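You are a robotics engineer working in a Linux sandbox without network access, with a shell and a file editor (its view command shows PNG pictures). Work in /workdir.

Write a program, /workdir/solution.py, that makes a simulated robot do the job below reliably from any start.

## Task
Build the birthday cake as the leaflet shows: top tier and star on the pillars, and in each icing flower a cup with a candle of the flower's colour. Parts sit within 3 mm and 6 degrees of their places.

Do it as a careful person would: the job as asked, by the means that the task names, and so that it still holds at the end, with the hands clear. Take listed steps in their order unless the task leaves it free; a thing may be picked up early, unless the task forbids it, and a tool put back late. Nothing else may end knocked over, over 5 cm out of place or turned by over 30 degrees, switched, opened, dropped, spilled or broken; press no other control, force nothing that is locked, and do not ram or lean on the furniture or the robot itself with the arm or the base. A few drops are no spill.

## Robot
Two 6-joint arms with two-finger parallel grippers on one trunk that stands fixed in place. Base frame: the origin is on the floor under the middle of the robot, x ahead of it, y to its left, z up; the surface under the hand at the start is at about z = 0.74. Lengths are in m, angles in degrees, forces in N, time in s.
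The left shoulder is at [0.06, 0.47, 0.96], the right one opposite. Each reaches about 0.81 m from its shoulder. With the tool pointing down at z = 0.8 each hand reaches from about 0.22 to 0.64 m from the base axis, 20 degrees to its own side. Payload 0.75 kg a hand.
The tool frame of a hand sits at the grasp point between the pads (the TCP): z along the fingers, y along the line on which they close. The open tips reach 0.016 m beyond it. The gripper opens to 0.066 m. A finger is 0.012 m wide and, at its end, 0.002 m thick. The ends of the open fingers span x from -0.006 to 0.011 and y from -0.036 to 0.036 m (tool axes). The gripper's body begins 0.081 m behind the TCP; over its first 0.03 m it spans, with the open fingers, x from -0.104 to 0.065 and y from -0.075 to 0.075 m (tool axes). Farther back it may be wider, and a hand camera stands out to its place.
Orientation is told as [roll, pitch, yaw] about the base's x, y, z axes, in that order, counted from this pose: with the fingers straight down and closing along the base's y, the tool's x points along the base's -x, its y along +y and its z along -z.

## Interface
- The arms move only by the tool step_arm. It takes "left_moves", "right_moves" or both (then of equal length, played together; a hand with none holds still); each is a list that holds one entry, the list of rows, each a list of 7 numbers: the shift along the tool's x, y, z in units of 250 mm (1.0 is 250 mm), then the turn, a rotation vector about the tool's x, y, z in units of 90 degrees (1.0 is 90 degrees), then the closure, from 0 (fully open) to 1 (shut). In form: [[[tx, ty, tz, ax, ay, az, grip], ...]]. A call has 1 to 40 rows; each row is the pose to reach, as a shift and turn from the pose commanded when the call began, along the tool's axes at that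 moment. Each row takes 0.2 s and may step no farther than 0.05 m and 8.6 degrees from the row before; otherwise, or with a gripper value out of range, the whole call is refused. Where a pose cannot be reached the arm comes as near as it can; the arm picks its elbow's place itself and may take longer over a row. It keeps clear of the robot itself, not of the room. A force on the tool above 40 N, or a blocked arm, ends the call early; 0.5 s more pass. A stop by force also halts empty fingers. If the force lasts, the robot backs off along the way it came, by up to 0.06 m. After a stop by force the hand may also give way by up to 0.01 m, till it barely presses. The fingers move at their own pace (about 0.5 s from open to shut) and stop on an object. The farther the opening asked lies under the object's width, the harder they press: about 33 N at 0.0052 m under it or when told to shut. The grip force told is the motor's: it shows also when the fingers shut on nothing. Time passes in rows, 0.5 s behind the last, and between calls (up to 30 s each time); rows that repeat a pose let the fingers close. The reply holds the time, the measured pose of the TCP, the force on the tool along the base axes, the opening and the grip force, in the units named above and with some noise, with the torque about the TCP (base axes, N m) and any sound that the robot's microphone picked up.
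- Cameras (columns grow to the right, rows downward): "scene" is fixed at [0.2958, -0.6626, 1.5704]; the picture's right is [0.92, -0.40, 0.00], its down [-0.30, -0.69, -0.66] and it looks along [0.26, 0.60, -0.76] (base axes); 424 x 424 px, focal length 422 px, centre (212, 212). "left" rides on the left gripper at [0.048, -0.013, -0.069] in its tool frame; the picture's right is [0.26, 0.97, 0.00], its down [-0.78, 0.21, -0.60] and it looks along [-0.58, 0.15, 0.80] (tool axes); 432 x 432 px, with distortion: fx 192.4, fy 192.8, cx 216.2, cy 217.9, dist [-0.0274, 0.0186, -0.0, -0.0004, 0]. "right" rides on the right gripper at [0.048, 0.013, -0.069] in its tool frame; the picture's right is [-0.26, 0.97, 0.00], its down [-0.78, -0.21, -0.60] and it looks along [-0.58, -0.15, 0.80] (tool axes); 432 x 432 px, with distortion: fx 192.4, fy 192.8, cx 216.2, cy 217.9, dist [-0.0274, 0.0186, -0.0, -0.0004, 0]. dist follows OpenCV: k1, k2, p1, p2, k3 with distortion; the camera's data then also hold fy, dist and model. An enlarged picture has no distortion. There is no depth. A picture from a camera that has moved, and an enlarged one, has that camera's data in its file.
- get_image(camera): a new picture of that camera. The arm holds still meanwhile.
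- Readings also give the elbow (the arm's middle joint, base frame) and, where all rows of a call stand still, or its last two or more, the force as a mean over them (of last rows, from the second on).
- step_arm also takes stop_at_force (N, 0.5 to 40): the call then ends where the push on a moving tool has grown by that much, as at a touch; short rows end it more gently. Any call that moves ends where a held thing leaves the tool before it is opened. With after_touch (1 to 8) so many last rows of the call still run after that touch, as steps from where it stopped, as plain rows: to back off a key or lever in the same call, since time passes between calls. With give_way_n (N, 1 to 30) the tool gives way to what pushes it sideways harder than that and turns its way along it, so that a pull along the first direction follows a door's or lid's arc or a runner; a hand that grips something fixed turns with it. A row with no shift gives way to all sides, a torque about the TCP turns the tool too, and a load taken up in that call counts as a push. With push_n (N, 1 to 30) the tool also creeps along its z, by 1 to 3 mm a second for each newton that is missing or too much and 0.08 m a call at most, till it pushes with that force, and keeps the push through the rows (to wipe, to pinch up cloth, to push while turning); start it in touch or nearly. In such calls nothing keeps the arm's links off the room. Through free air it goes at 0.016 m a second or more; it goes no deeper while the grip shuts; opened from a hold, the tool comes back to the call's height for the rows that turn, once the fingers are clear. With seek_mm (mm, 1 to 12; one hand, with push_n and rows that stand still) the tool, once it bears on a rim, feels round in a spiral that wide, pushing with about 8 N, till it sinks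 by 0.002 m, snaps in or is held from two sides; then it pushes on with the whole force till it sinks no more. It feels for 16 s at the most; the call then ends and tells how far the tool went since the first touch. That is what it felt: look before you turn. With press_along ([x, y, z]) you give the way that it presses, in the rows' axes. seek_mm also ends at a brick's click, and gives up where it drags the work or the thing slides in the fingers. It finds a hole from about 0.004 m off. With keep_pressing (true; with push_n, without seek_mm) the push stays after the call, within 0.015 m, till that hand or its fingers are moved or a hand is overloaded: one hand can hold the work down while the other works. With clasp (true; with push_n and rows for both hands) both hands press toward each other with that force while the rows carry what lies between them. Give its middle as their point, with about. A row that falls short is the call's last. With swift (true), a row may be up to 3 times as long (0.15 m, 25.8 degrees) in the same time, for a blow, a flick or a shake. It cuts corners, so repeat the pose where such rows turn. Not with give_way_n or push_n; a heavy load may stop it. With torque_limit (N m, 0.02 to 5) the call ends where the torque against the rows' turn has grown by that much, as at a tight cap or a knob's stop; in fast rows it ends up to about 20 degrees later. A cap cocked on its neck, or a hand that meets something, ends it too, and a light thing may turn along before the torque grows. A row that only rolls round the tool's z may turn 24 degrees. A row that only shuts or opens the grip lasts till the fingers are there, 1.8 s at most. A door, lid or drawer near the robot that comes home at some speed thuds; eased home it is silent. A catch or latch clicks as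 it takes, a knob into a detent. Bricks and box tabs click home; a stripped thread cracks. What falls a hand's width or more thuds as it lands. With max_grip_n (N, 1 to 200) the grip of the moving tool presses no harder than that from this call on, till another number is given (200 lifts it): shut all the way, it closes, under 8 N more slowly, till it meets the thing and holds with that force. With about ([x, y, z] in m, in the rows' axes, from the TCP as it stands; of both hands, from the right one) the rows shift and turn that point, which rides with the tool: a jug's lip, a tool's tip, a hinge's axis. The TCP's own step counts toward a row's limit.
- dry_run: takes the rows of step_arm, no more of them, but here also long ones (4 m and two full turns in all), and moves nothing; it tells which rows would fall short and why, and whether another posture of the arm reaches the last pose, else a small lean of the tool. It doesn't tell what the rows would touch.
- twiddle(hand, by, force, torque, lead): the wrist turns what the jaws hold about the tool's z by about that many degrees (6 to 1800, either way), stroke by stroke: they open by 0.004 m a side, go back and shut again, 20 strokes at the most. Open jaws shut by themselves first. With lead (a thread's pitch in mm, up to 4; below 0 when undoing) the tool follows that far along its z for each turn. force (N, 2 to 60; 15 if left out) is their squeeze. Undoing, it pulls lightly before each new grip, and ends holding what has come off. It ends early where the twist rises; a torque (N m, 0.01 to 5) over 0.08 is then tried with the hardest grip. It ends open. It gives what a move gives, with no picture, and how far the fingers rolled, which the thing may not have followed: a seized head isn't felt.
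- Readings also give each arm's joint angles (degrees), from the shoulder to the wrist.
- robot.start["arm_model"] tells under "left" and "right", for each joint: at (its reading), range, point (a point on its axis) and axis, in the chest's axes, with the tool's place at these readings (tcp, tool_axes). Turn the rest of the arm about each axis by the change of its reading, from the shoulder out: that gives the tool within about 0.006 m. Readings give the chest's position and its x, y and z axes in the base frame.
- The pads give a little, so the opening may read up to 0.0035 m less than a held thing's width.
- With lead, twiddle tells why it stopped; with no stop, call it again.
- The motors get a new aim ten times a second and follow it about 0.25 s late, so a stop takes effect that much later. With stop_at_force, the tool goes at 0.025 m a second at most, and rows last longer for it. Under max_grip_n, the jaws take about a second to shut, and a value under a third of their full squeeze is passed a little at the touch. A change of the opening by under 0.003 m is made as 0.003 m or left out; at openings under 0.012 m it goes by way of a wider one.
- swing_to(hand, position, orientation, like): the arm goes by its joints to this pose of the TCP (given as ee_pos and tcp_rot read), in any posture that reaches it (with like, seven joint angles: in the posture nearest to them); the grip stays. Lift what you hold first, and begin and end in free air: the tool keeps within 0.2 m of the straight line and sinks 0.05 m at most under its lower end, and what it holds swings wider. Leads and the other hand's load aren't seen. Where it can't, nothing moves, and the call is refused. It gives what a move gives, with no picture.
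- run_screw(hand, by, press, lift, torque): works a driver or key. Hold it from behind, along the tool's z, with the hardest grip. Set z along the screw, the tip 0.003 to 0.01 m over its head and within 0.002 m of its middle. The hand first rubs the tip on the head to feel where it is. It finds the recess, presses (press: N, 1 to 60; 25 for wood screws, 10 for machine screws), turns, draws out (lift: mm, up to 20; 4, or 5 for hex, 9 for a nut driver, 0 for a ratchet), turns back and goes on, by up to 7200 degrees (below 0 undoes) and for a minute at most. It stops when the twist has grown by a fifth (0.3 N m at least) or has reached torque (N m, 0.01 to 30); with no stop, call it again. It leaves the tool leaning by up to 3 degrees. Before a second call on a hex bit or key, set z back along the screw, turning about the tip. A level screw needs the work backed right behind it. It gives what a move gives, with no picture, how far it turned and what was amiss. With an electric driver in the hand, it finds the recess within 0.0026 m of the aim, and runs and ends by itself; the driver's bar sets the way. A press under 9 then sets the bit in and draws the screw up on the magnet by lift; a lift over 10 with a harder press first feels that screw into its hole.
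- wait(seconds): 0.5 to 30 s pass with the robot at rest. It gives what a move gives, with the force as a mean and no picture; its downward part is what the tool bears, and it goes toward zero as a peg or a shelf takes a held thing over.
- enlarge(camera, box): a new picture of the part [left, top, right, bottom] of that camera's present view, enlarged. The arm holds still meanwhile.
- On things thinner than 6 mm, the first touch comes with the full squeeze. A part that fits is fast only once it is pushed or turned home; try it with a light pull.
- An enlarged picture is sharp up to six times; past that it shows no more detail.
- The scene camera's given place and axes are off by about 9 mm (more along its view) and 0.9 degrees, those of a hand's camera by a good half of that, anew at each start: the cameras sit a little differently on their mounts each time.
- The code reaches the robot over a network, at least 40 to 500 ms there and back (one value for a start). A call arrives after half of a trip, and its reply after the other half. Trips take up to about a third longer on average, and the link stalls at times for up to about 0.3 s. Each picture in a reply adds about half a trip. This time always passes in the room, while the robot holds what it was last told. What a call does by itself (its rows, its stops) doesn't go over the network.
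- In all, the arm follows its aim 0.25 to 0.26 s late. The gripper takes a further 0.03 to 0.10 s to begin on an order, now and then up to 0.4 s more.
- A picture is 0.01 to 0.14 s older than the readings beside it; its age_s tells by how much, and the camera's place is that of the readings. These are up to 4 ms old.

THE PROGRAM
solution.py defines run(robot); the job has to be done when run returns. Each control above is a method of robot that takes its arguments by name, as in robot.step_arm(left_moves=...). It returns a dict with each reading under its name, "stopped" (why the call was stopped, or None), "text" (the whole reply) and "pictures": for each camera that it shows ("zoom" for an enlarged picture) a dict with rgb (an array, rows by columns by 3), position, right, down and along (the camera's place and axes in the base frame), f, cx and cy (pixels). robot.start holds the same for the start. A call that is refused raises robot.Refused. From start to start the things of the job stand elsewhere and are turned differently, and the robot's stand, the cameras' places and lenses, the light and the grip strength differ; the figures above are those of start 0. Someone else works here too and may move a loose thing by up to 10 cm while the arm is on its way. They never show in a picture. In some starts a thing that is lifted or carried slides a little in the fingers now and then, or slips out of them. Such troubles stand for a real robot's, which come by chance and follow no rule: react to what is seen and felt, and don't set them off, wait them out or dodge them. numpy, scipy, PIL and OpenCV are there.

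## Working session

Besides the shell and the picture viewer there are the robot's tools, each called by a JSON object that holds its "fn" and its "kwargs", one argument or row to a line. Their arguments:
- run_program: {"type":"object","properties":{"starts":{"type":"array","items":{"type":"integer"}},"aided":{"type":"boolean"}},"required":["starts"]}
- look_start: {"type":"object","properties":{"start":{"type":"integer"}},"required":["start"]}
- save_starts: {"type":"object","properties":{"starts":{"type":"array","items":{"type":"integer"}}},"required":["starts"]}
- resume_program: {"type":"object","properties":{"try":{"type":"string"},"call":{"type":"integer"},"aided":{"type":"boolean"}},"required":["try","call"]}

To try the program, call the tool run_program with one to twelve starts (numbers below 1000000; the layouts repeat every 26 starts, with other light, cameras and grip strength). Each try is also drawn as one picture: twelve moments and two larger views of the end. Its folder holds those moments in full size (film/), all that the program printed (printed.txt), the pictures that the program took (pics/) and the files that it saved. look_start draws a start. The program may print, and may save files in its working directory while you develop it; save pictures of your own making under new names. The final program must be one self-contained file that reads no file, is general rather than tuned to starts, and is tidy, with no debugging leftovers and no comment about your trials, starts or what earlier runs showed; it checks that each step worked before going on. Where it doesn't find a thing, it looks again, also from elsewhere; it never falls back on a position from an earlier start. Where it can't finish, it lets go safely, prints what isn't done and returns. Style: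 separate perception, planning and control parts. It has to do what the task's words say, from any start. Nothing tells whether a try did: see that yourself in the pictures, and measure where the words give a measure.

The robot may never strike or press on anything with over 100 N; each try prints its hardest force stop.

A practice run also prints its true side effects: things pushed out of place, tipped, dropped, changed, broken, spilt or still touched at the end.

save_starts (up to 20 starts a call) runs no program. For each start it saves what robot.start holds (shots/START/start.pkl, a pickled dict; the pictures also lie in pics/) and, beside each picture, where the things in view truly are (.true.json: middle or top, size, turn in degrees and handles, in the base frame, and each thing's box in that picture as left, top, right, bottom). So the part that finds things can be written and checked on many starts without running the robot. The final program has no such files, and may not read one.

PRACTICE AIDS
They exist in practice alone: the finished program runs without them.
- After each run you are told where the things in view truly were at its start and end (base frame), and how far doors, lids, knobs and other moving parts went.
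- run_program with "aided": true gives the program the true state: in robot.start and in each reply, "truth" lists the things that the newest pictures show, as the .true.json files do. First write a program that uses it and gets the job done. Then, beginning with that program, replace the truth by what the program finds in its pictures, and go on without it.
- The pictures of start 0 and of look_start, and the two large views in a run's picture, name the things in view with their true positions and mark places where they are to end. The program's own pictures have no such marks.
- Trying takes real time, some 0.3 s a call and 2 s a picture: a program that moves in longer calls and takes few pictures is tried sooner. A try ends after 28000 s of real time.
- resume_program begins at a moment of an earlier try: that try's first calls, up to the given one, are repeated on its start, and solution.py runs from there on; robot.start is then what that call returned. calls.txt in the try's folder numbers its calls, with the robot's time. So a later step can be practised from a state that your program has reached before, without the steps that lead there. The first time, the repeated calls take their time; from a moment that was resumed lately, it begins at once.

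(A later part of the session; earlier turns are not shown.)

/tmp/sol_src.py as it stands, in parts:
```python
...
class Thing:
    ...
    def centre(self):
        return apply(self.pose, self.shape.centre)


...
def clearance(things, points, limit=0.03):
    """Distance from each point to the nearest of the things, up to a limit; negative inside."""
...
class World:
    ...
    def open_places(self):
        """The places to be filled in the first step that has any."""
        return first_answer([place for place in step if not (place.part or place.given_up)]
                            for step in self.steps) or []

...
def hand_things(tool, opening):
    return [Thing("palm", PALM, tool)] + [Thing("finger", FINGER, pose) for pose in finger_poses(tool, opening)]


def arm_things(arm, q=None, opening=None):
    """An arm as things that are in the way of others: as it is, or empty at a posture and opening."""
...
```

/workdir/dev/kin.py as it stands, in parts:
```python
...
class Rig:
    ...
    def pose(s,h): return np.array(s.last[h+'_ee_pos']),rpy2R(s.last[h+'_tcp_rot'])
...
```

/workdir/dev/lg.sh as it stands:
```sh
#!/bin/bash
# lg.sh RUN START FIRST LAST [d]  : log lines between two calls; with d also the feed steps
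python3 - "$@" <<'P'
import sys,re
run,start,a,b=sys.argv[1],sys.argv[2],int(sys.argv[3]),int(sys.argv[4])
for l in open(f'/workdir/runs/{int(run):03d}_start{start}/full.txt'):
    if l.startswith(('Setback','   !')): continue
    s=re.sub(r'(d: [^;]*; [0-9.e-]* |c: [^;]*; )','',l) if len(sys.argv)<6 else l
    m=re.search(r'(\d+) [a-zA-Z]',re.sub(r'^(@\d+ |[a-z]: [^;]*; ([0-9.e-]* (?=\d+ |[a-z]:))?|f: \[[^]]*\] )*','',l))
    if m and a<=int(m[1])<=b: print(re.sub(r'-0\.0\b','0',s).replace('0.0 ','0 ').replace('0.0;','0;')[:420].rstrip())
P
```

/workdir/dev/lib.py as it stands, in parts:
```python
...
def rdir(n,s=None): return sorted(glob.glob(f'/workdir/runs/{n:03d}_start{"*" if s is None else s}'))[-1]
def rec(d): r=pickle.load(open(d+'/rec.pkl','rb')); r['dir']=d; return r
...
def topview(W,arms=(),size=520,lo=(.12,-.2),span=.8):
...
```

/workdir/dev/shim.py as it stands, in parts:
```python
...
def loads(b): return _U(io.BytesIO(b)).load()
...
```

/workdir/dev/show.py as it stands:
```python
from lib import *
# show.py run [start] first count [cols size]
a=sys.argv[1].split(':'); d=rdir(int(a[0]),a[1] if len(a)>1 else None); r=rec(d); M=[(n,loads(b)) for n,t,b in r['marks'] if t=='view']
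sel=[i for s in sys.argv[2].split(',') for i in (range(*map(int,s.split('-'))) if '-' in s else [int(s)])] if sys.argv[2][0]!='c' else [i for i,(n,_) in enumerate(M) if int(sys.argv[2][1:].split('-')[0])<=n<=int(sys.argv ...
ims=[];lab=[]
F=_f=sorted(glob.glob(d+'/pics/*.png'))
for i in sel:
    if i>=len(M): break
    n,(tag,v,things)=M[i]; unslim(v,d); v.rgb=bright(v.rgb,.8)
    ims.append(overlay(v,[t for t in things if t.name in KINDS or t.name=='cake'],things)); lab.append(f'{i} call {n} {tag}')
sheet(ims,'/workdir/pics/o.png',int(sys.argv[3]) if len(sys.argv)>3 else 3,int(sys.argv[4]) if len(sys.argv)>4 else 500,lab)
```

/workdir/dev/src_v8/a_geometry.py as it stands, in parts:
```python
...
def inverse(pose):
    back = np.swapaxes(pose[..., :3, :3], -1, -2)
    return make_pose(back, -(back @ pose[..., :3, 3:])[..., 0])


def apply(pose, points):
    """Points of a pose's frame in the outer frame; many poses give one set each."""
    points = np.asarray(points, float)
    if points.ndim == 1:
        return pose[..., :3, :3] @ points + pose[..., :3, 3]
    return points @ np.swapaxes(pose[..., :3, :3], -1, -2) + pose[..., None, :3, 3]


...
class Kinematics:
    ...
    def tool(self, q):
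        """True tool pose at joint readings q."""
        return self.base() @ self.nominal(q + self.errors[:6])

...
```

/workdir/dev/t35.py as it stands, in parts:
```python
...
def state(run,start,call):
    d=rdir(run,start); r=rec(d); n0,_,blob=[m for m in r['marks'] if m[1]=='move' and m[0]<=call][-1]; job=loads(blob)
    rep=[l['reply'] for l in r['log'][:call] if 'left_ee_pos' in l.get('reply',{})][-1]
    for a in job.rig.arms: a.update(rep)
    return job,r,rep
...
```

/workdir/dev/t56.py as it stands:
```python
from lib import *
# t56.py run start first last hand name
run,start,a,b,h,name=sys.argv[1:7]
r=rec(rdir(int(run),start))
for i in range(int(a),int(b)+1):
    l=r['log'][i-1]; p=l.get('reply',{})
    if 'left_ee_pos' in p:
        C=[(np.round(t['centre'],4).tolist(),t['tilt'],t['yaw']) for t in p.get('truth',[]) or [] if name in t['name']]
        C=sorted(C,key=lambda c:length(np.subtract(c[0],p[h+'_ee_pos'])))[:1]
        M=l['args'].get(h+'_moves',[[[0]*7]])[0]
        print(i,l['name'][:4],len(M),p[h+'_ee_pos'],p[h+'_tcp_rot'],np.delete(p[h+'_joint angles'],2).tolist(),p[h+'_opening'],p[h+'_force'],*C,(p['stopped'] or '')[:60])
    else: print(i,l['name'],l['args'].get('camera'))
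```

View /workdir/runs/046_start144/film.png

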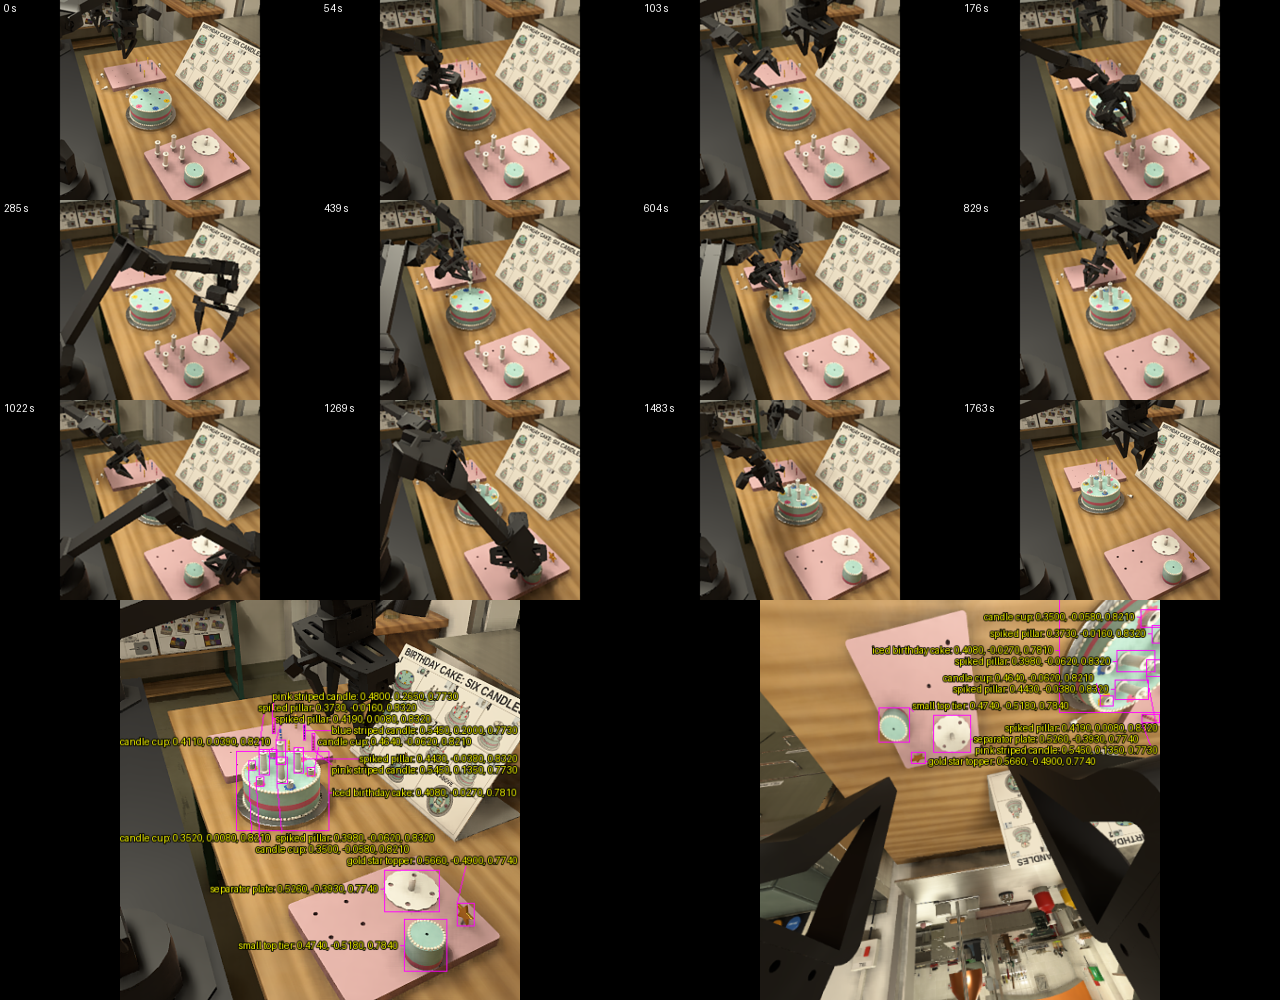

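```bash
cd /workdir/dev; ./lg.sh 46 144 100 122 | cut -c1-200; grep -a "examined\|overview" ../runs/046_start144/full.txt | cut -c1-160 | sed -n '1,9p;20,40p'; python3 show.py 46:144 c600-710 4 400
```

```text
f: [0.90/592] 80 examined plate 0.88 516.0 -398.0 774.2; None True
f: [0.87/432] 85 examined pillar 0.72 400.0 -434.0 807.5; None True
f: [0.87/421] 89 examined pillar 0.69 340.0 -436.0 807.5; None True
f: [0.91/398] 93 examined pillar 0.67 398.0 -376.0 807.5; None True
f: [0.90/442] 97 examined pillar 0.67 336.0 -382.0 807.5; None True
f: [0.23/293] 102 examined tier 0.96 384.0 -514.0 789.3; None False
f: [0.22/365] 107 examined tier 0.25 252.0 728.0 764.6; None False
f: [0.31/337] 113 examined tier 0.23 470.0 674.0 769.3; None False
f: [0.20/359] 118 examined tier 0.18 442.0 -504.0 784.6; None False
f: [0.86/258] 175 examined cup 0.89 250.0 188.0 747.5; None True
f: [0.86/331] 181 examined cup 0.86 612.0 246.0 747.5; None True
f: [0.69/207] 186 examined cup 0.84 406.0 76.0 747.5; None True
c: -79.5; c: -70.5; c: -57.9; c: -43.6; c: -24.1; c: 5.4; f: [0.20/331] f: [0.64/317] f: [0.76/450] 669 examined cup 0.90 415.0 -459.3 767.5; None True
f: [0.42/74] f: [0.59/135] f: [0.69/204] 904 examined cup 0.82 430.8 -25.6 747.5; None True
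```

View /workdir/pics/o.png

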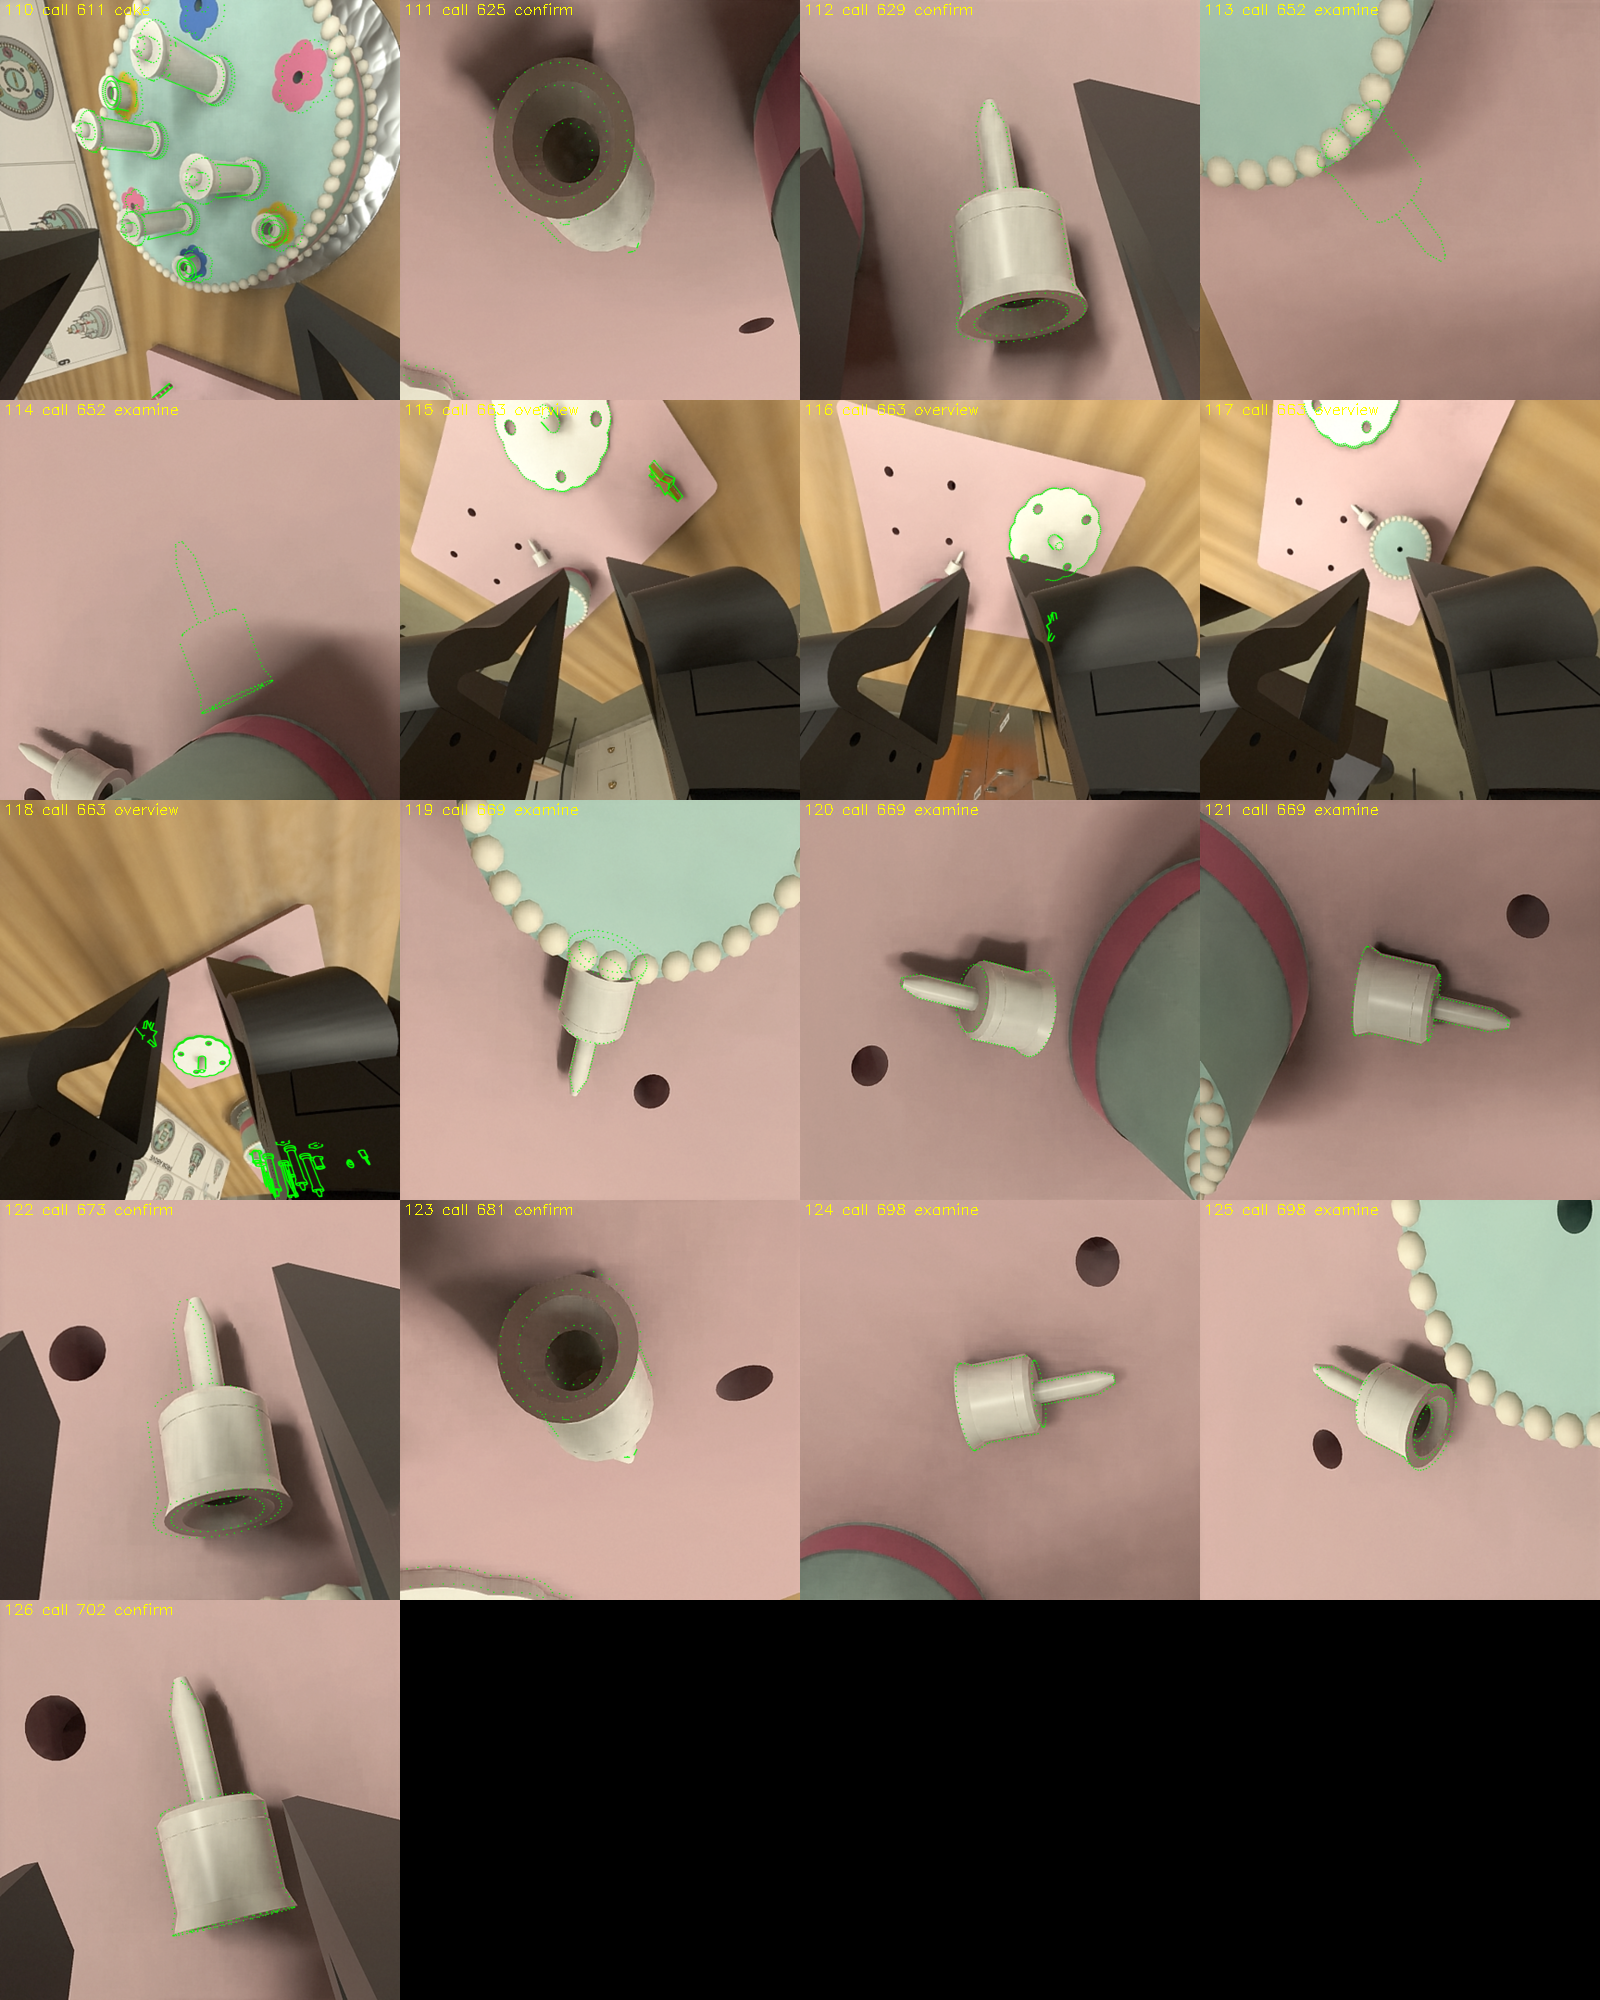

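```bash
cd /workdir/dev; cat ../src/f_planning.py; python3 t56.py 46 144 858 876 left cup | cut -c1-200; cat t36.py t35.py
```

```text
# ======================================================================================
# Planning: room for the arm, ways through the air, viewpoints and grasps
# ======================================================================================

def hand_things(tool, opening):
    return [Thing("palm", PALM, tool)] + [Thing("finger", FINGER, pose) for pose in finger_poses(tool, opening)]


def arm_things(arm, q=None, opening=None):
    """An arm as things that are in the way of others: as it is, or empty at a posture and opening."""
    load = [arm.load] if arm.load and q is None else []
    q, opening = (arm.q, arm.opening) if q is None else (q, opening)
    elbow, wrist, _ = arm.kinematics.links(q + arm.kinematics.errors[:6])
    things = hand_things(arm.kinematics.tool(q), opening)
    for start, end in ((arm.kinematics.shoulder, elbow), (elbow, wrist)):
        along = turn(Z, bearing(end - start)) @ turn(Y, np.arccos(unit(end - start)[2]))
        things.append(Thing("link", LINK, shift(start) @ along))
    return things + load


def letting_go(arm, tool):
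    """An arm as things, where it opens at a tool pose to let go of what it holds."""
    return arm_things(arm, arm.postures(tool), arm.grip.opening)


def hand_room(tools, obstacles, opening, limit, stride=1, load=()):
    """Free space round a hand beyond its safety margins, at each of many poses; load: points that it holds."""
    fingers = np.vstack([*(apply(pose, FINGER.corners) for pose in finger_poses(np.eye(4), opening)), *load])
    points = apply(tools, np.vstack([fingers, PALM.corners])[::stride])
    margins = np.r_[np.interp(fingers[:, 2], [-0.04, 0], [3 * MM, 1 * MM]), [7 * MM] * len(PALM.corners)]
    spare = (clearance(obstacles, points, limit + 7 * MM) - margins[::stride]).min(-1)
    slender = [thing for thing in obstacles if thing.name in ("pillar", "star", "candle")]
    if slender:    # these may reach in between the hand's points
        centres = apply(inverse(tools), np.vstack([apply(thing.pose, thing.shape.core[0]) for thing in slender]))
        radii = np.concatenate([thing.shape.core[1] for thing in slender])
        hand = hand_things(np.eye(4), opening)
        for members, margin in ((hand[:1], 7 * MM), (hand[1:], 3 * MM)):
            spare = np.minimum(spare, (clearance(members, centres, limit + 0.015) - radii).min(-1) - margin)
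    return np.minimum(spare, limit)


def room(arm, q, obstacles, opening=None, limit=0.02, stride=1):
    """Free space round the arm beyond its safety margins, at each of many joint readings.

    The hand is taken as it is, or empty at a given opening. A stride over 1 makes it a quick look.
    """
    q = np.atleast_2d(q)
    load = apply(arm.hold, arm.load.shape.edges(X)[0][::3]) if arm.load and opening is None else ()
    spare = hand_room(arm.kinematics.tool(q), obstacles, opening or arm.opening, limit, stride, load)
    told = arm.kinematics.nominal(q)    # the robot keeps clear of itself by its own reckoning
    if ROBOT_BODY in obstacles and told[:, 0, 3].min() < 0.36:
        spare = np.minimum(spare, hand_room(told, [ROBOT_BODY], opening or arm.opening, limit, 2 * stride + 1))
    elbow, wrist, _ = arm.kinematics.links(q + arm.kinematics.errors[:6])
    forearm = elbow[:, None] + (wrist - elbow)[:, None] * np.linspace(0, 1, 7)[:, None]
    return np.minimum(spare, clearance(obstacles, forearm, limit + 0.055).min(1) - 0.055)


def travel_time(q, other):
    """A measure of the way between two postures."""
    return length((q - other) * [0.5, 0.5, 0.35, 0.2, 0.25, 0.15])


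class NoWay(Trouble):
    """An arm cannot get where it should."""


def way_out(arm, q, obstacles):
    """Postures, a short step apart, in which the hand gets ever farther from what is near it."""
    directions = unit(np.stack(combinations((0, -1, 1), (0, -1, 1), (0, 1)), -1)[1:])
    way = [q]
    for step in (0.008, 0.012, 0.016, 0.02, 0.03, 0.03, 0.03):
        onward = arm.kinematics.joints(shift(step * directions) @ arm.kinematics.tool(way[-1]))
        choices = np.vstack([way[-1], onward[np.isfinite(onward[:, 0])]])
        best = room(arm, choices, obstacles, limit=0.05).argmax()
        if best == 0:
            break
        way.append(choices[best])
    return way


def detours(arm, ends, obstacles):
    """Postures by which a way between two others may lead round obstacles."""
    kinematics, ways = arm.kinematics, [way_out(arm, q, obstacles) for q in ends]
    postures = [arm.home] + ways[0][1:] + ways[1][1:]
    for q, (up, back) in itertools.product((ways[0][-1], ways[1][-1], np.mean(ends, axis=0)),
                                           ((0.04, 0), (0.08, 0.02), (0.14, 0.06), (0.1, 0.14))):
        retreat = up * Z - back * apply(turn(Z, q[0]), X)
        postures.append(kinematics.joints(shift(retreat) @ kinematics.tool(q)))
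    postures += [np.r_[arm.home[:3], q[3:]] for q in ends] + [np.r_[q[0], arm.home[1:]] for q in ends]
    return [q for q in postures if np.isfinite(q).all()]


def route(arm, goal, obstacles, margin=0.015):
    """Postures through which the arm gets to a goal, moving evenly by its joints.

    Near an end that has less room than the margin, the way needs only to gain room steadily.
    """
    kinematics, ends = arm.kinematics, np.array([arm.q, goal])
    if room(arm, goal, obstacles) < -6 * MM:
        raise NoWay(f"no room for the {arm.hand} arm")
    pinching = [thing for thing in obstacles if room(arm, arm.q, [thing]) < -3 * MM]
    groups = [[thing for thing in obstacles if thing not in pinching]] + [[thing] for thing in pinching]
    spare_at_ends = [room(arm, ends, group) for group in groups]

    def is_free(a, b):
        q = np.linspace(a, b, int(travel_time(a, b) / 0.012) + 2)
        from_ends = length(kinematics.tool(q)[:, None, :3, 3] - kinematics.tool(ends)[:, :3, 3])
        needed = [np.minimum((spare - 2 * MM + 0.15 * from_ends).min(1), margin) for spare in spare_at_ends]
        return (kinematics.allows(q) | (from_ends[:, 0] < 0.15)).all() and all(
            (room(arm, q[first::4], group) >= least[first::4]).all()
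            for first in range(min(4, len(q))) for group, least in zip(groups, needed))

    if is_free(*ends):
        return [goal]
    nodes = [*ends, *detours(arm, ends, obstacles)]
    reached, offers = set(), [(0.0, 0, [])]
    while offers:
        offers.sort(key=lambda offer: -offer[0] - 1.5 * travel_time(nodes[offer[1]], goal))
        cost, node, way = offers.pop()
        if node in reached or (way and not is_free(nodes[way[-1]], nodes[node])):
            continue
        if node == 1:
            return [nodes[n] for n in way[1:]] + [goal]
        reached.add(node)
        offers += [(cost + 0.03 + travel_time(nodes[node], q), n, way + [node])
                   for n, q in enumerate(nodes) if n not in reached]
    raise NoWay(f"no free way for the {arm.hand} arm")


def viewpoints(arm, target, distances, off_axis=8 * DEG):
    """Postures from which the camera has a point in view beyond the fingertips, and its places."""
    kinematics = arm.kinematics
    heading, tilt, spin, distance = combinations(
        np.arange(0, 360, 20) * DEG, np.array([5, 20, 35, 50, 65]) * DEG,
        np.arange(0, 360, 45) * DEG, distances)
    attitude = tool_attitude(heading, tilt, spin)
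    eye = kinematics.eye()[:3, 3]
    sight = Z * np.cos(off_axis) - unit(eye * [1, 1, 0]) * np.sin(off_axis)
    eyes = target - apply(attitude, sight) * distance[:, None]
    q = kinematics.joints(shift(eyes - apply(attitude, eye)) @ attitude)
    good = np.isfinite(q[:, 0]) & (q[:, 2] > 30 * DEG) & (q[:, 4] > 22 * DEG)
    return q[good], eyes[good]


def first_with_room(arm, q, cost, obstacles, margin=0.015):
    """The indices of the postures that have room, the cheapest first."""
    order = np.argsort(cost)[:np.isfinite(cost).sum()]
    for batch in np.array_split(order, len(order) // 16 + 1):
        if len(batch):
            yield from batch[room(arm, q[batch], obstacles) >= margin]


def good_viewpoints(arm, points, distances, steepness, obstacles, scenery, other_eyes=()):
    """Near postures from which points show at a slope, and not as they do from other eyes; the best first."""
    target = points.mean(0)
    q, eyes = viewpoints(arm, target, distances)
    sights = unit(eyes - target)
    rays = points[:, None] + unit(eyes[:, None] - points)[:, :, None] * np.geomspace(0.004, 0.13, 16)[:, None]
    hidden = (clearance(scenery, rays, 0.002).min(2) < 0.001).mean(1)
    cost = travel_time(q, arm.q) + 4 * hidden + 2 * np.maximum(0, np.abs(sights[:, 2] - steepness) - 0.1)
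    cost += 3 * (length(eyes - target) - min(distances))
    for eye in other_eyes:
        cost += 4 * np.maximum(0, np.abs(sights @ unit(eye - target)) - 0.5)
    return (q[index] for index in first_with_room(arm, q, cost, obstacles))


def covering_viewpoints(arm, middle, spread, distances, obstacles, count):
    """Viewpoints that between them show a square of the table steeply and from several sides."""
    points = middle + offset_grid(spread, spread / 5)
    q = np.vstack([viewpoints(arm, target, distances, 22 * DEG)[0]
                   for target in middle + offset_grid(spread / 2, spread / 2)])
    cameras = arm.kinematics.tool(q) @ arm.kinematics.eye()
    eyes, (across, down, depth) = cameras[:, :3, 3], np.moveaxis(apply(inverse(cameras), points), -1, 0)
    sights = eyes[:, None] - points
    worth = unit(sights)[..., 2] ** 3 * np.minimum(max(distances) / length(sights), 1)
    worth *= (np.abs(across) < depth) & (down > -depth) & (down < -0.15 * depth)
    need, fresh, chosen = np.ones(len(points)), np.ones(len(q)), []
    for _ in range(count):
        best = next(first_with_room(arm, q, -fresh * (worth @ need), obstacles), None)
        if best is not None:
            chosen.append(q[best])
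            need *= 1 - 0.6 * worth[best]
            fresh *= 1 - np.exp(-(length(eyes - eyes[best]) / (0.35 * min(distances))) ** 2)
    return short_tour(arm.q, chosen)


def short_tour(start, postures):
    tour, postures = [start], list(postures)
    while postures:
        tour.append(postures.pop(int(np.argmin(travel_time(np.array(postures), tour[-1])))))
    return tour[1:]


def varied_viewpoints(arm, target, obstacles, count):
    """Viewpoints in postures that differ as much as possible."""
    q, eyes = viewpoints(arm, target, (0.19, 0.26), 16 * DEG)
    steep = unit(eyes - target)[:, 2] > 0.6
    chosen = [arm.q]
    for _ in range(count):
        apart = length((q[:, None] - np.array(chosen)) * [2, 2, 1.5, 1, 1.5, 0.5]).min(1)
        best = next(first_with_room(arm, q, np.where(steep, -apart, np.inf), obstacles), None)
        if best is not None:
            chosen.append(q[best])
    return short_tour(arm.q, chosen[1:])
858 enlarge left
859 enlarge right
860 step 1 [0.4264, 0.0091, 1.0396] [-57.0, 10.0, -4.0] [36.6, 29.2, 69.7, 58.0, 63.3, 18.5] 0.0133 [-7.3, 6.5, -0.1] 
861 step 1 [0.4264, 0.009, 1.0395] [-57.0, 10.1, -4.0] [36.6, 29.2, 69.7, 58.0, 63.3, 18.5] 0.0133 [-6.7, 5.1, 0.0] 
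862 step 1 [0.4264, 0.009, 1.0395] [-57.0, 10.1, -4.0] [36.6, 29.2, 69.6, 58.0, 63.3, 18.5] 0.0133 [-6.5, 4.7, -0.1] 
863 step 1 [0.4264, 0.0089, 1.0394] [-57.0, 10.1, -4.0] [36.6, 29.2, 69.6, 58.0, 63.3, 18.5] 0.0133 [-6.6, 5.1, 0.3] 
864 step 1 [0.4264, 0.0088, 1.0393] [-57.0, 10.1, -4.0] [36.6, 29.3, 69.6, 58.0, 63.3, 18.6] 0.0133 [-5.7, 3.8, -0.2] 
865 step 1 [0.4264, 0.0088, 1.0392] [-57.0, 10.1, -4.0] [36.6, 29.3, 69.6, 58.0, 63.3, 18.6] 0.0133 [-6.3, 3.3, 0.4] 
866 step 1 [0.4264, 0.0087, 1.0391] [-57.0, 10.1, -4.1] [36.6, 29.3, 69.6, 58.0, 63.4, 18.6] 0.0133 [-5.8, 3.4, 0.1] 
867 step 1 [0.4269, 0.0092, 1.0387] [-57.0, 10.1, -4.0] [36.6, 29.3, 69.5, 58.1, 63.4, 18.5] 0.0133 [-5.1, 4.1, -0.3] 
868 step 2 [0.4283, 0.0108, 1.0362] [-56.5, 10.0, -3.9] [36.4, 29.5, 69.5, 57.6, 63.5, 18.5] 0.0226 [-4.1, 4.7, -0.1] 
869 step 5 [0.417, 0.0232, 1.0411] [-55.8, 11.8, -5.5] [35.7, 27.5, 71.7, 57.5, 66.5, 18.7] 0.0244 [17.1, -29.7, -6.1] 
870 step 4 [0.4185, 0.0224, 1.0419] [-55.5, 12.3, -6.2] [35.6, 28.5, 69.7, 57.0, 68.0, 19.6] 0.0238 [-20.5, 2.1, -7.7] 
871 step 4 [0.4191, 0.0242, 1.0479] [-55.0, 12.6, -6.6] [35.4, 28.7, 68.0, 56.1, 69.7, 21.1] 0.0235 [-6.5, -16.2, -16.5] 
872 step 5 [0.4214, 0.0236, 1.0481] [-55.9, 12.6, -8.5] [34.9, 30.0, 66.2, 57.1, 71.5, 19.7] 0.0241 [-28.4, -7.2, -12.0] 
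873 step 6 [0.4196, 0.0259, 1.0502] [-55.8, 11.9, -10.3] [34.7, 30.3, 65.2, 56.8, 73.3, 18.8] 0.0238 [-16.0, -25.1, -19.2] 
874 step 9 [0.4163, 0.029, 1.0507] [-56.7, 12.3, -10.9] [34.4, 29.6, 66.8, 58.0, 73.5, 17.4] 0.0238 [-9.7, 7.1, -3.6] stopped in row 6 (left hand): the force on the tool passed i
875 swin 1 [0.4163, 0.0289, 1.0508] [-56.6, 12.3, -10.9] [34.4, 29.6, 66.8, 57.9, 73.5, 17.5] 0.0235 [-9.5, 6.4, -2.2] 
876 step 1 [0.4108, 0.0248, 1.0507] [-56.5, 12.4, -11.5] [35.1, 29.6, 66.7, 57.9, 73.5, 17.7] 0.0238 [-9.8, 1.4, -3.5] 
# audit: room along the rows of given calls
from t35 import *
def audit(run,start,calls,lim=.004):
    r=rec(rdir(run,start))
    for n in calls:
        job,_,_=state(run,start,n-1); W=job.world; l=r['log'][n-1]; rep=l.get('reply',{})
        if l['name']!='step_arm': print(n,l['name']); continue
        for a in job.rig.arms:
            mv=l['args'].get(a.hand+'_moves')
            if not mv: continue
            b=job.rig.other(a); a.guess_command(); P=a.command@twist(np.array(mv[0])[:,:6]*np.repeat([.25,np.pi/2],3))
            q=a.kinematics.nominal_joints(P); q=q+a.kinematics.friction(q).mean(0)
            near=[(t.name,int(1000*s.min()),int(s.argmin())) for t in W.around()+arm_things(b,b.q,b.opening) if (s:=room(a,q,[t],max(a.opening,.001),.1)).min()<lim]
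            print(n,a.hand,len(P),'from',a.tool[:3,3],'to',a.kinematics.tool(q[-1])[:3,3],'got',rep.get(a.hand+'_ee_pos'),'F',rep.get(a.hand+'_force'),'other',b.tool[:3,3],near,(rep.get('stopped') or '')[:120])
if __name__=='__main__':
    audit(int(sys.argv[1]),sys.argv[2],range(int(sys.argv[3]),int(sys.argv[4])+1))
from lib import *
def state(run,start,call):
    d=rdir(run,start); r=rec(d); n0,_,blob=[m for m in r['marks'] if m[1]=='move' and m[0]<=call][-1]; job=loads(blob)
    rep=[l['reply'] for l in r['log'][:call] if 'left_ee_pos' in l.get('reply',{})][-1]
    for a in job.rig.arms: a.update(rep)
    return job,r,rep
if __name__=='__main__':
  for s,c in ((41,828),(41,913),(41,932),(41,950),(42,943),(42,963),(43,1072),(44,1100),(44,1119),(54,367)):
    job,r,rep=state(30,s,c); a=job.rig.arms[0]; T=a.tool; W=job.world
    part=min(W.loose,key=lambda p:length(p.centre-T[:3,3])); loc=inverse(T)@part.pose
    pts=np.vstack([apply(t.pose,t.shape.corners) for t in hand_things(T,a.opening)]); near=sorted((clearance([t],pts,.1).min(),t.name) for t in W.around([part]))[:2]
    print(s,c,'tilt',round(np.degrees(np.arccos(-T[2,2]))),'xup',round(T[2,0],2),'top in tool',apply(loc,.06*Z)*1000,'open',a.opening,[(round(x*1000),n) for x,n in near],rep['left_force'])
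```

```bash
cd /workdir/dev; cat > t82.py <<'E'
from t35 import *
for c in (859,866,867,868,869,870,872,874):
    job,r,rep=state(46,144,c); L,R=job.rig.arms
    th=arm_things(R,R.q,R.opening); me=hand_things(L.tool,L.opening)
    print(c,'L',L.tool[:3,3],L.tool[:3,2],'R',R.tool[:3,3],R.tool[:3,2],L.opening,R.opening,rep['right_force'])
    print('    ',[[round(clearance([t],apply(m.pose,m.shape.corners),.1).min()*1000,1) for t in th] for m in me])
job,r,rep=state(46,144,869); L,R=job.rig.arms
print(inverse(L.tool)@R.tool)
E
python3 t82.py; python3 show.py 46:144 c859-860 2 600; cat ../src/a_geometry.py | sed -n 95,206p
```

```text
859 L [ 0.419 -0.     1.03 ] [-0.144 -0.807 -0.573] R [ 0.405 -0.052  1.053] [ 0.061  0.761 -0.646] 0.0133 0.0238 [-3.2, -4.6, 2.1]
     [[np.float64(72.8), np.float64(71.5), np.float64(54.5), np.float64(100.0), np.float64(100.0)], [np.float64(100.0), np.float64(41.1), np.float64(41.1), np.float64(100.0), np.float64(100.0)], [np.float64(98.0), np.float64(23.9), np.float64(22.0), np.float64(100.0), np.float64(100.0)]]
866 L [ 0.419 -0.001  1.029] [-0.146 -0.807 -0.572] R [ 0.406 -0.025  1.029] [ 0.149  0.784 -0.603] 0.0133 0.0238 [-9.9, -9.5, -1.7]
     [[np.float64(51.8), np.float64(64.0), np.float64(45.6), np.float64(100.0), np.float64(100.0)], [np.float64(90.2), np.float64(6.2), np.float64(6.8), np.float64(100.0), np.float64(100.0)], [np.float64(66.2), np.float64(5.3), np.float64(3.5), np.float64(100.0), np.float64(100.0)]]
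867 L [ 0.419 -0.001  1.029] [-0.145 -0.807 -0.572] R [ 0.408 -0.025  1.029] [ 0.15   0.784 -0.603] 0.0133 0.0154 [-7.4, -7.0, -0.9]
     [[np.float64(52.0), np.float64(60.8), np.float64(45.8), np.float64(100.0), np.float64(100.0)], [np.float64(90.5), np.float64(5.8), np.float64(5.6), np.float64(100.0), np.float64(100.0)], [np.float64(66.5), np.float64(1.9), np.float64(-0.2), np.float64(100.0), np.float64(100.0)]]
868 L [0.421 0.001 1.026] [-0.144 -0.803 -0.579] R [ 0.41  -0.026  1.03 ] [ 0.153  0.784 -0.601] 0.0226 0.0154 [-4.9, -8.9, -0.3]
     [[np.float64(53.5), np.float64(60.6), np.float64(45.7), np.float64(100.0), np.float64(100.0)], [np.float64(99.4), np.float64(13.3), np.float64(13.3), np.float64(100.0), np.float64(100.0)], [np.float64(65.9), np.float64(2.0), np.float64(-0.2), np.float64(100.0), np.float64(100.0)]]
869 L [0.41  0.013 1.031] [-0.184 -0.788 -0.587] R [ 0.398 -0.015  1.035] [ 0.132  0.799 -0.587] 0.0244 0.0148 [-2.6, 7.3, 2.7]
     [[np.float64(54.9), np.float64(62.1), np.float64(48.8), np.float64(100.0), np.float64(100.0)], [np.float64(100.0), np.float64(15.7), np.float64(15.7), np.float64(100.0), np.float64(100.0)], [np.float64(66.8), np.float64(1.6), np.float64(0.2), np.float64(100.0), np.float64(100.0)]]
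870 L [0.412 0.013 1.031] [-0.199 -0.782 -0.591] R [ 0.4   -0.015  1.035] [ 0.136  0.799 -0.586] 0.0238 0.0145 [-0.3, 7.2, 3.1]
     [[np.float64(54.0), np.float64(61.4), np.float64(49.7), np.float64(100.0), np.float64(100.0)], [np.float64(100.0), np.float64(14.9), np.float64(14.9), np.float64(100.0), np.float64(100.0)], [np.float64(66.3), np.float64(1.7), np.float64(0.1), np.float64(100.0), np.float64(100.0)]]
872 L [0.415 0.014 1.037] [-0.231 -0.777 -0.585] R [ 0.402 -0.015  1.041] [ 0.146  0.805 -0.575] 0.0241 0.0142 [4.8, 14.4, 6.4]
     [[np.float64(56.0), np.float64(63.0), np.float64(51.0), np.float64(100.0), np.float64(100.0)], [np.float64(100.0), np.float64(15.6), np.float64(15.6), np.float64(100.0), np.float64(100.0)], [np.float64(67.7), np.float64(1.2), np.float64(0.7), np.float64(100.0), np.float64(100.0)]]
874 L [0.41  0.019 1.04 ] [-0.262 -0.774 -0.577] R [ 0.396 -0.009  1.043] [ 0.138  0.81  -0.57 ] 0.0238 0.0136 [3.9, 5.2, 2.2]
     [[np.float64(57.9), np.float64(62.1), np.float64(49.2), np.float64(100.0), np.float64(100.0)], [np.float64(100.0), np.float64(15.6), np.float64(15.6), np.float64(100.0), np.float64(100.0)], [np.float64(69.0), np.float64(1.7), np.float64(0.4), np.float64(100.0), np.float64(100.0)]]
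[[-0.418 -0.896 -0.153  0.01 ]
 [-0.345  0.     0.938 -0.019]
 [-0.84   0.445 -0.309  0.022]
 [ 0.     0.     0.     1.   ]]
    return np.linalg.norm(vector, axis=-1)


def unit(vector):
    return vector / np.maximum(length(vector), 1e-12)[..., None]


def lean_of(pose):
    """Angle between a pose's z axis and the vertical."""
    return np.arccos(np.clip(pose[..., 2, 2], -1, 1))


def first_answer(answers):
    """The first of the answers that is not empty, or None."""
    return next(filter(None, answers), None)


def combinations(*ranges):
    """Every combination of the given values, as one flat array for each."""
    return [a.ravel() for a in np.meshgrid(*ranges, indexing="ij")]


TOOL_DOWN = make_pose(np.diag([-1.0, 1.0, -1.0]))


def tool_attitude(heading, tilt, spin=0.0):
    """The tool pointing down, tilted towards a heading, then spun about its own axis."""
    return turn(Z, heading) @ turn(Y, -np.asarray(tilt)) @ TOOL_DOWN @ turn(Z, spin)


class Kinematics:
    """One arm: its nominal chain, and the errors by which the true arm differs from it."""

    UPPER_ARM = np.array([0.05955, 0.0, 0.3])
    FOREARM, WRIST_TO_TCP = 0.3, 0.1998
    LOW = np.array([-170, -95, 20, -150, 12, -170]) * DEG
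    HIGH = np.array([170, 69, 170, 150, 122, 170]) * DEG
    # Expected size of the errors: joint offsets, pose of the arm's base, pose of the camera.
    SPREAD = np.r_[[2 * DEG] * 6, [3 * MM] * 3, [0.4 * DEG] * 3, [3.5 * MM] * 3, [0.5 * DEG] * 3]

    def __init__(self, hand):
        side = 1 if hand == "left" else -1
        self.signs = np.array([-side, 1, 1, -side, 1, -side])
        self.shoulder = np.array([0.06, 0.47 * side, 0.96])
        axes = [[0.2555 * side, -0.7756, -0.5773], [0.9668, 0.2048 * side, 0.1527 * side],
                [0.0, -0.5971, 0.8021]]
        self.mount = make_pose(Rotation.from_matrix(axes).as_matrix(),
                               [0.0478, -0.0127 * side, -0.0694])
        self.errors = np.zeros(18)

    def links(self, q):
        """Nominal elbow point, wrist point and tool pose at joint readings q."""
        q = np.moveaxis(np.asarray(q), -1, 0)
        elbow = shift(self.shoulder) @ turn(Z, q[0]) @ turn(Y, q[1]) @ shift(self.UPPER_ARM)
        wrist = elbow @ turn(Y, q[2]) @ shift(self.FOREARM * Z)
        tool = wrist @ turn(Z, q[3]) @ turn(Y, q[4]) @ turn(Z, q[5]) @ shift(self.WRIST_TO_TCP * Z)
        return elbow[..., :3, 3], wrist[..., :3, 3], tool

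    def nominal(self, q):
        return self.links(q)[2]

    def nominal_joints(self, tool):
        """Joint readings for nominal tool poses; NaN beyond the arm's length."""
        wrist = apply(tool, -self.WRIST_TO_TCP * Z) - self.shoulder
        upper, offset = length(self.UPPER_ARM), np.arctan2(self.UPPER_ARM[0], self.UPPER_ARM[2])
        cosine = (length(wrist) ** 2 - upper ** 2 - self.FOREARM ** 2) / (2 * upper * self.FOREARM)
        bend = np.arccos(np.where(np.abs(cosine) <= 1, cosine, np.nan))
        pitch = (np.arctan2(length(wrist[..., :2]), wrist[..., 2])
                 - np.arctan2(self.FOREARM * np.sin(bend), upper + self.FOREARM * np.cos(bend)))
        rest = turn(Y, -pitch - bend) @ turn(Z, -bearing(wrist)) @ tool
        return np.stack([bearing(wrist), pitch - offset, bend + offset, bearing(rest[..., :3, 2]),
                         lean_of(rest), np.arctan2(rest[..., 2, 1], -rest[..., 2, 0])], -1)

    def base(self):
        return shift(self.shoulder) @ twist(self.errors[6:12]) @ shift(-self.shoulder)

    def tool(self, q):
        """True tool pose at joint readings q."""
        return self.base() @ self.nominal(q + self.errors[:6])

    def eye(self):
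        """True pose of the camera in the tool frame."""
        return self.mount @ twist(self.errors[12:])

    def joints(self, tool):
        """Joint readings that give true tool poses; NaN outside the working ranges."""
        q = self.nominal_joints(inverse(self.base()) @ tool) - self.errors[:6]
        return np.where(self.allows(q)[..., None], q, np.nan)

    def allows(self, q):
        housing_at_forearm = (q[..., 4] > 98 * DEG) & (np.abs(q[..., 5]) > 105 * DEG)
        return ((q >= self.LOW) & (q <= self.HIGH)).all(-1) & ~housing_at_forearm

    def friction(self, q):
        """Lower and upper edge of the band in which each joint rests beside its aim."""
        elbow, wrist, tool = self.links(q)
        outward, forearm = apply(turn(Z, q[..., 0]), X), unit(wrist - elbow)
        weight = ((7.4 * (elbow - self.shoulder) + 12.3 * (wrist - self.shoulder)) * outward).sum(-1)
        per_weight = np.multiply.outer(weight, [0, 1, 0, 0, 0, 0])
        roll = np.multiply.outer(np.cross(forearm, tool[..., :3, 2])[..., 2], [0, 0, 0, -0.4, 0, 0])
        middle = np.array([0, 0.17, 0.28, 0, 0.03, 0]) + 0.17 * per_weight + roll
        half = np.array([0.13, 0.25, 0.45, 0.17, 0.25, 0.2]) + 0.12 * per_weight
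        return np.stack([middle - half, middle + half]) * DEG

    def read(self, angles, tool):
        """Joints from a reading: the told angles, sharpened by the told pose of the tool."""
        q = np.radians(np.array(angles)[[0, 1, 3, 4, 5, 6]]) * self.signs
        around = self.nominal(q + np.vstack([np.zeros(6), np.eye(6) * 1e-5]))
        scale = np.repeat([1 / 0.08e-3, 1 / 0.6e-3], 3)
        system = np.vstack([(difference(around[1:], around[0]) / 1e-5 * scale).T, np.eye(6) / 0.6e-3])
        wanted = np.r_[difference(tool, around[0]) * scale, np.zeros(6)]
        return q + np.linalg.lstsq(system, wanted, rcond=None)[0]
```

View /workdir/pics/o.png

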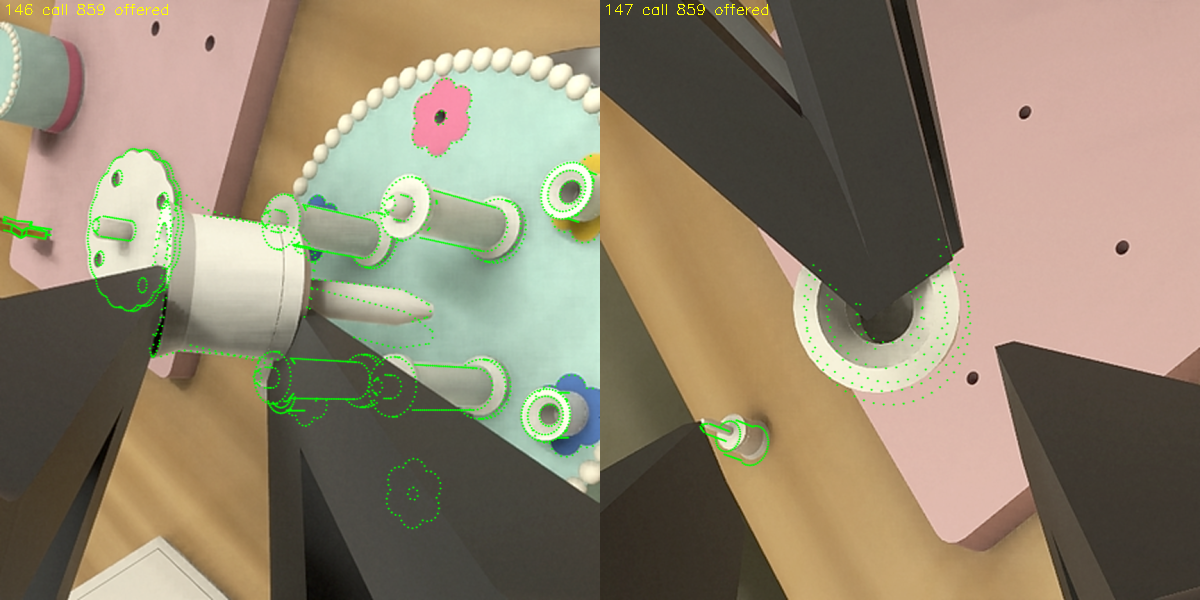

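```bash
cd /workdir/dev; cat > t83.py <<'E'
from lib import *
r=rec(rdir(46,144)); M=[(n,loads(b)) for n,t,b in r['marks'] if t=='move']
ims=[]
for n,job in M[-5:]:
    W=job.world; print(n,W.cake.pose[:3,3],[(p.name,p.centre.round(3)) for p in W.loose if p.name=='cup'],[str(p) for p in W.open_places()],W.table_edge)
ims=[topview(j.world,lo=(.15,-.45)) for n,j in (M[-3],M[-1])]
cv2.imwrite('/workdir/pics/o2.png',np.hstack(ims)[...,::-1])
E
python3 t83.py; python3 show.py 46:144 c890-1041 4 400; python3 -c "
import cv2,numpy as np
a=cv2.imread('/workdir/pics/o.png');b=cv2.imread('/workdir/pics/o2.png');print(a.shape)
b=np.pad(b,((0,0),(0,a.shape[1]-b.shape[1]),(0,0)));cv2.imwrite('/workdir/pics/o.png',cv2.resize(np.vstack([a[:800],a[-400:],b]),None,fx=.8,fy=.8,interpolation=cv2.INTER_AREA))"
```

```text
904 [ 0.45  -0.128  0.822] [('cup', array([0.253, 0.19 , 0.755])), ('cup', array([ 0.422, -0.043,  0.746]))] ['cup', 'cup'] 0.22798103736429748
941 [ 0.45  -0.128  0.822] [('cup', array([ 0.422, -0.043,  0.746]))] ['cup', 'cup'] 0.22798103736429748
966 [ 0.45  -0.129  0.822] [('cup', array([ 0.422, -0.043,  0.746]))] ['cup'] 0.22798103736429748
994 [ 0.429 -0.077  0.822] [('cup', array([ 0.422, -0.043,  0.746]))] ['cup'] 0.22798103736429748
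1016 [ 0.409 -0.058  0.823] [('cup', array([ 0.422, -0.043,  0.746]))] ['cup'] 0.22798103736429748
(2000, 1600, 3)
```

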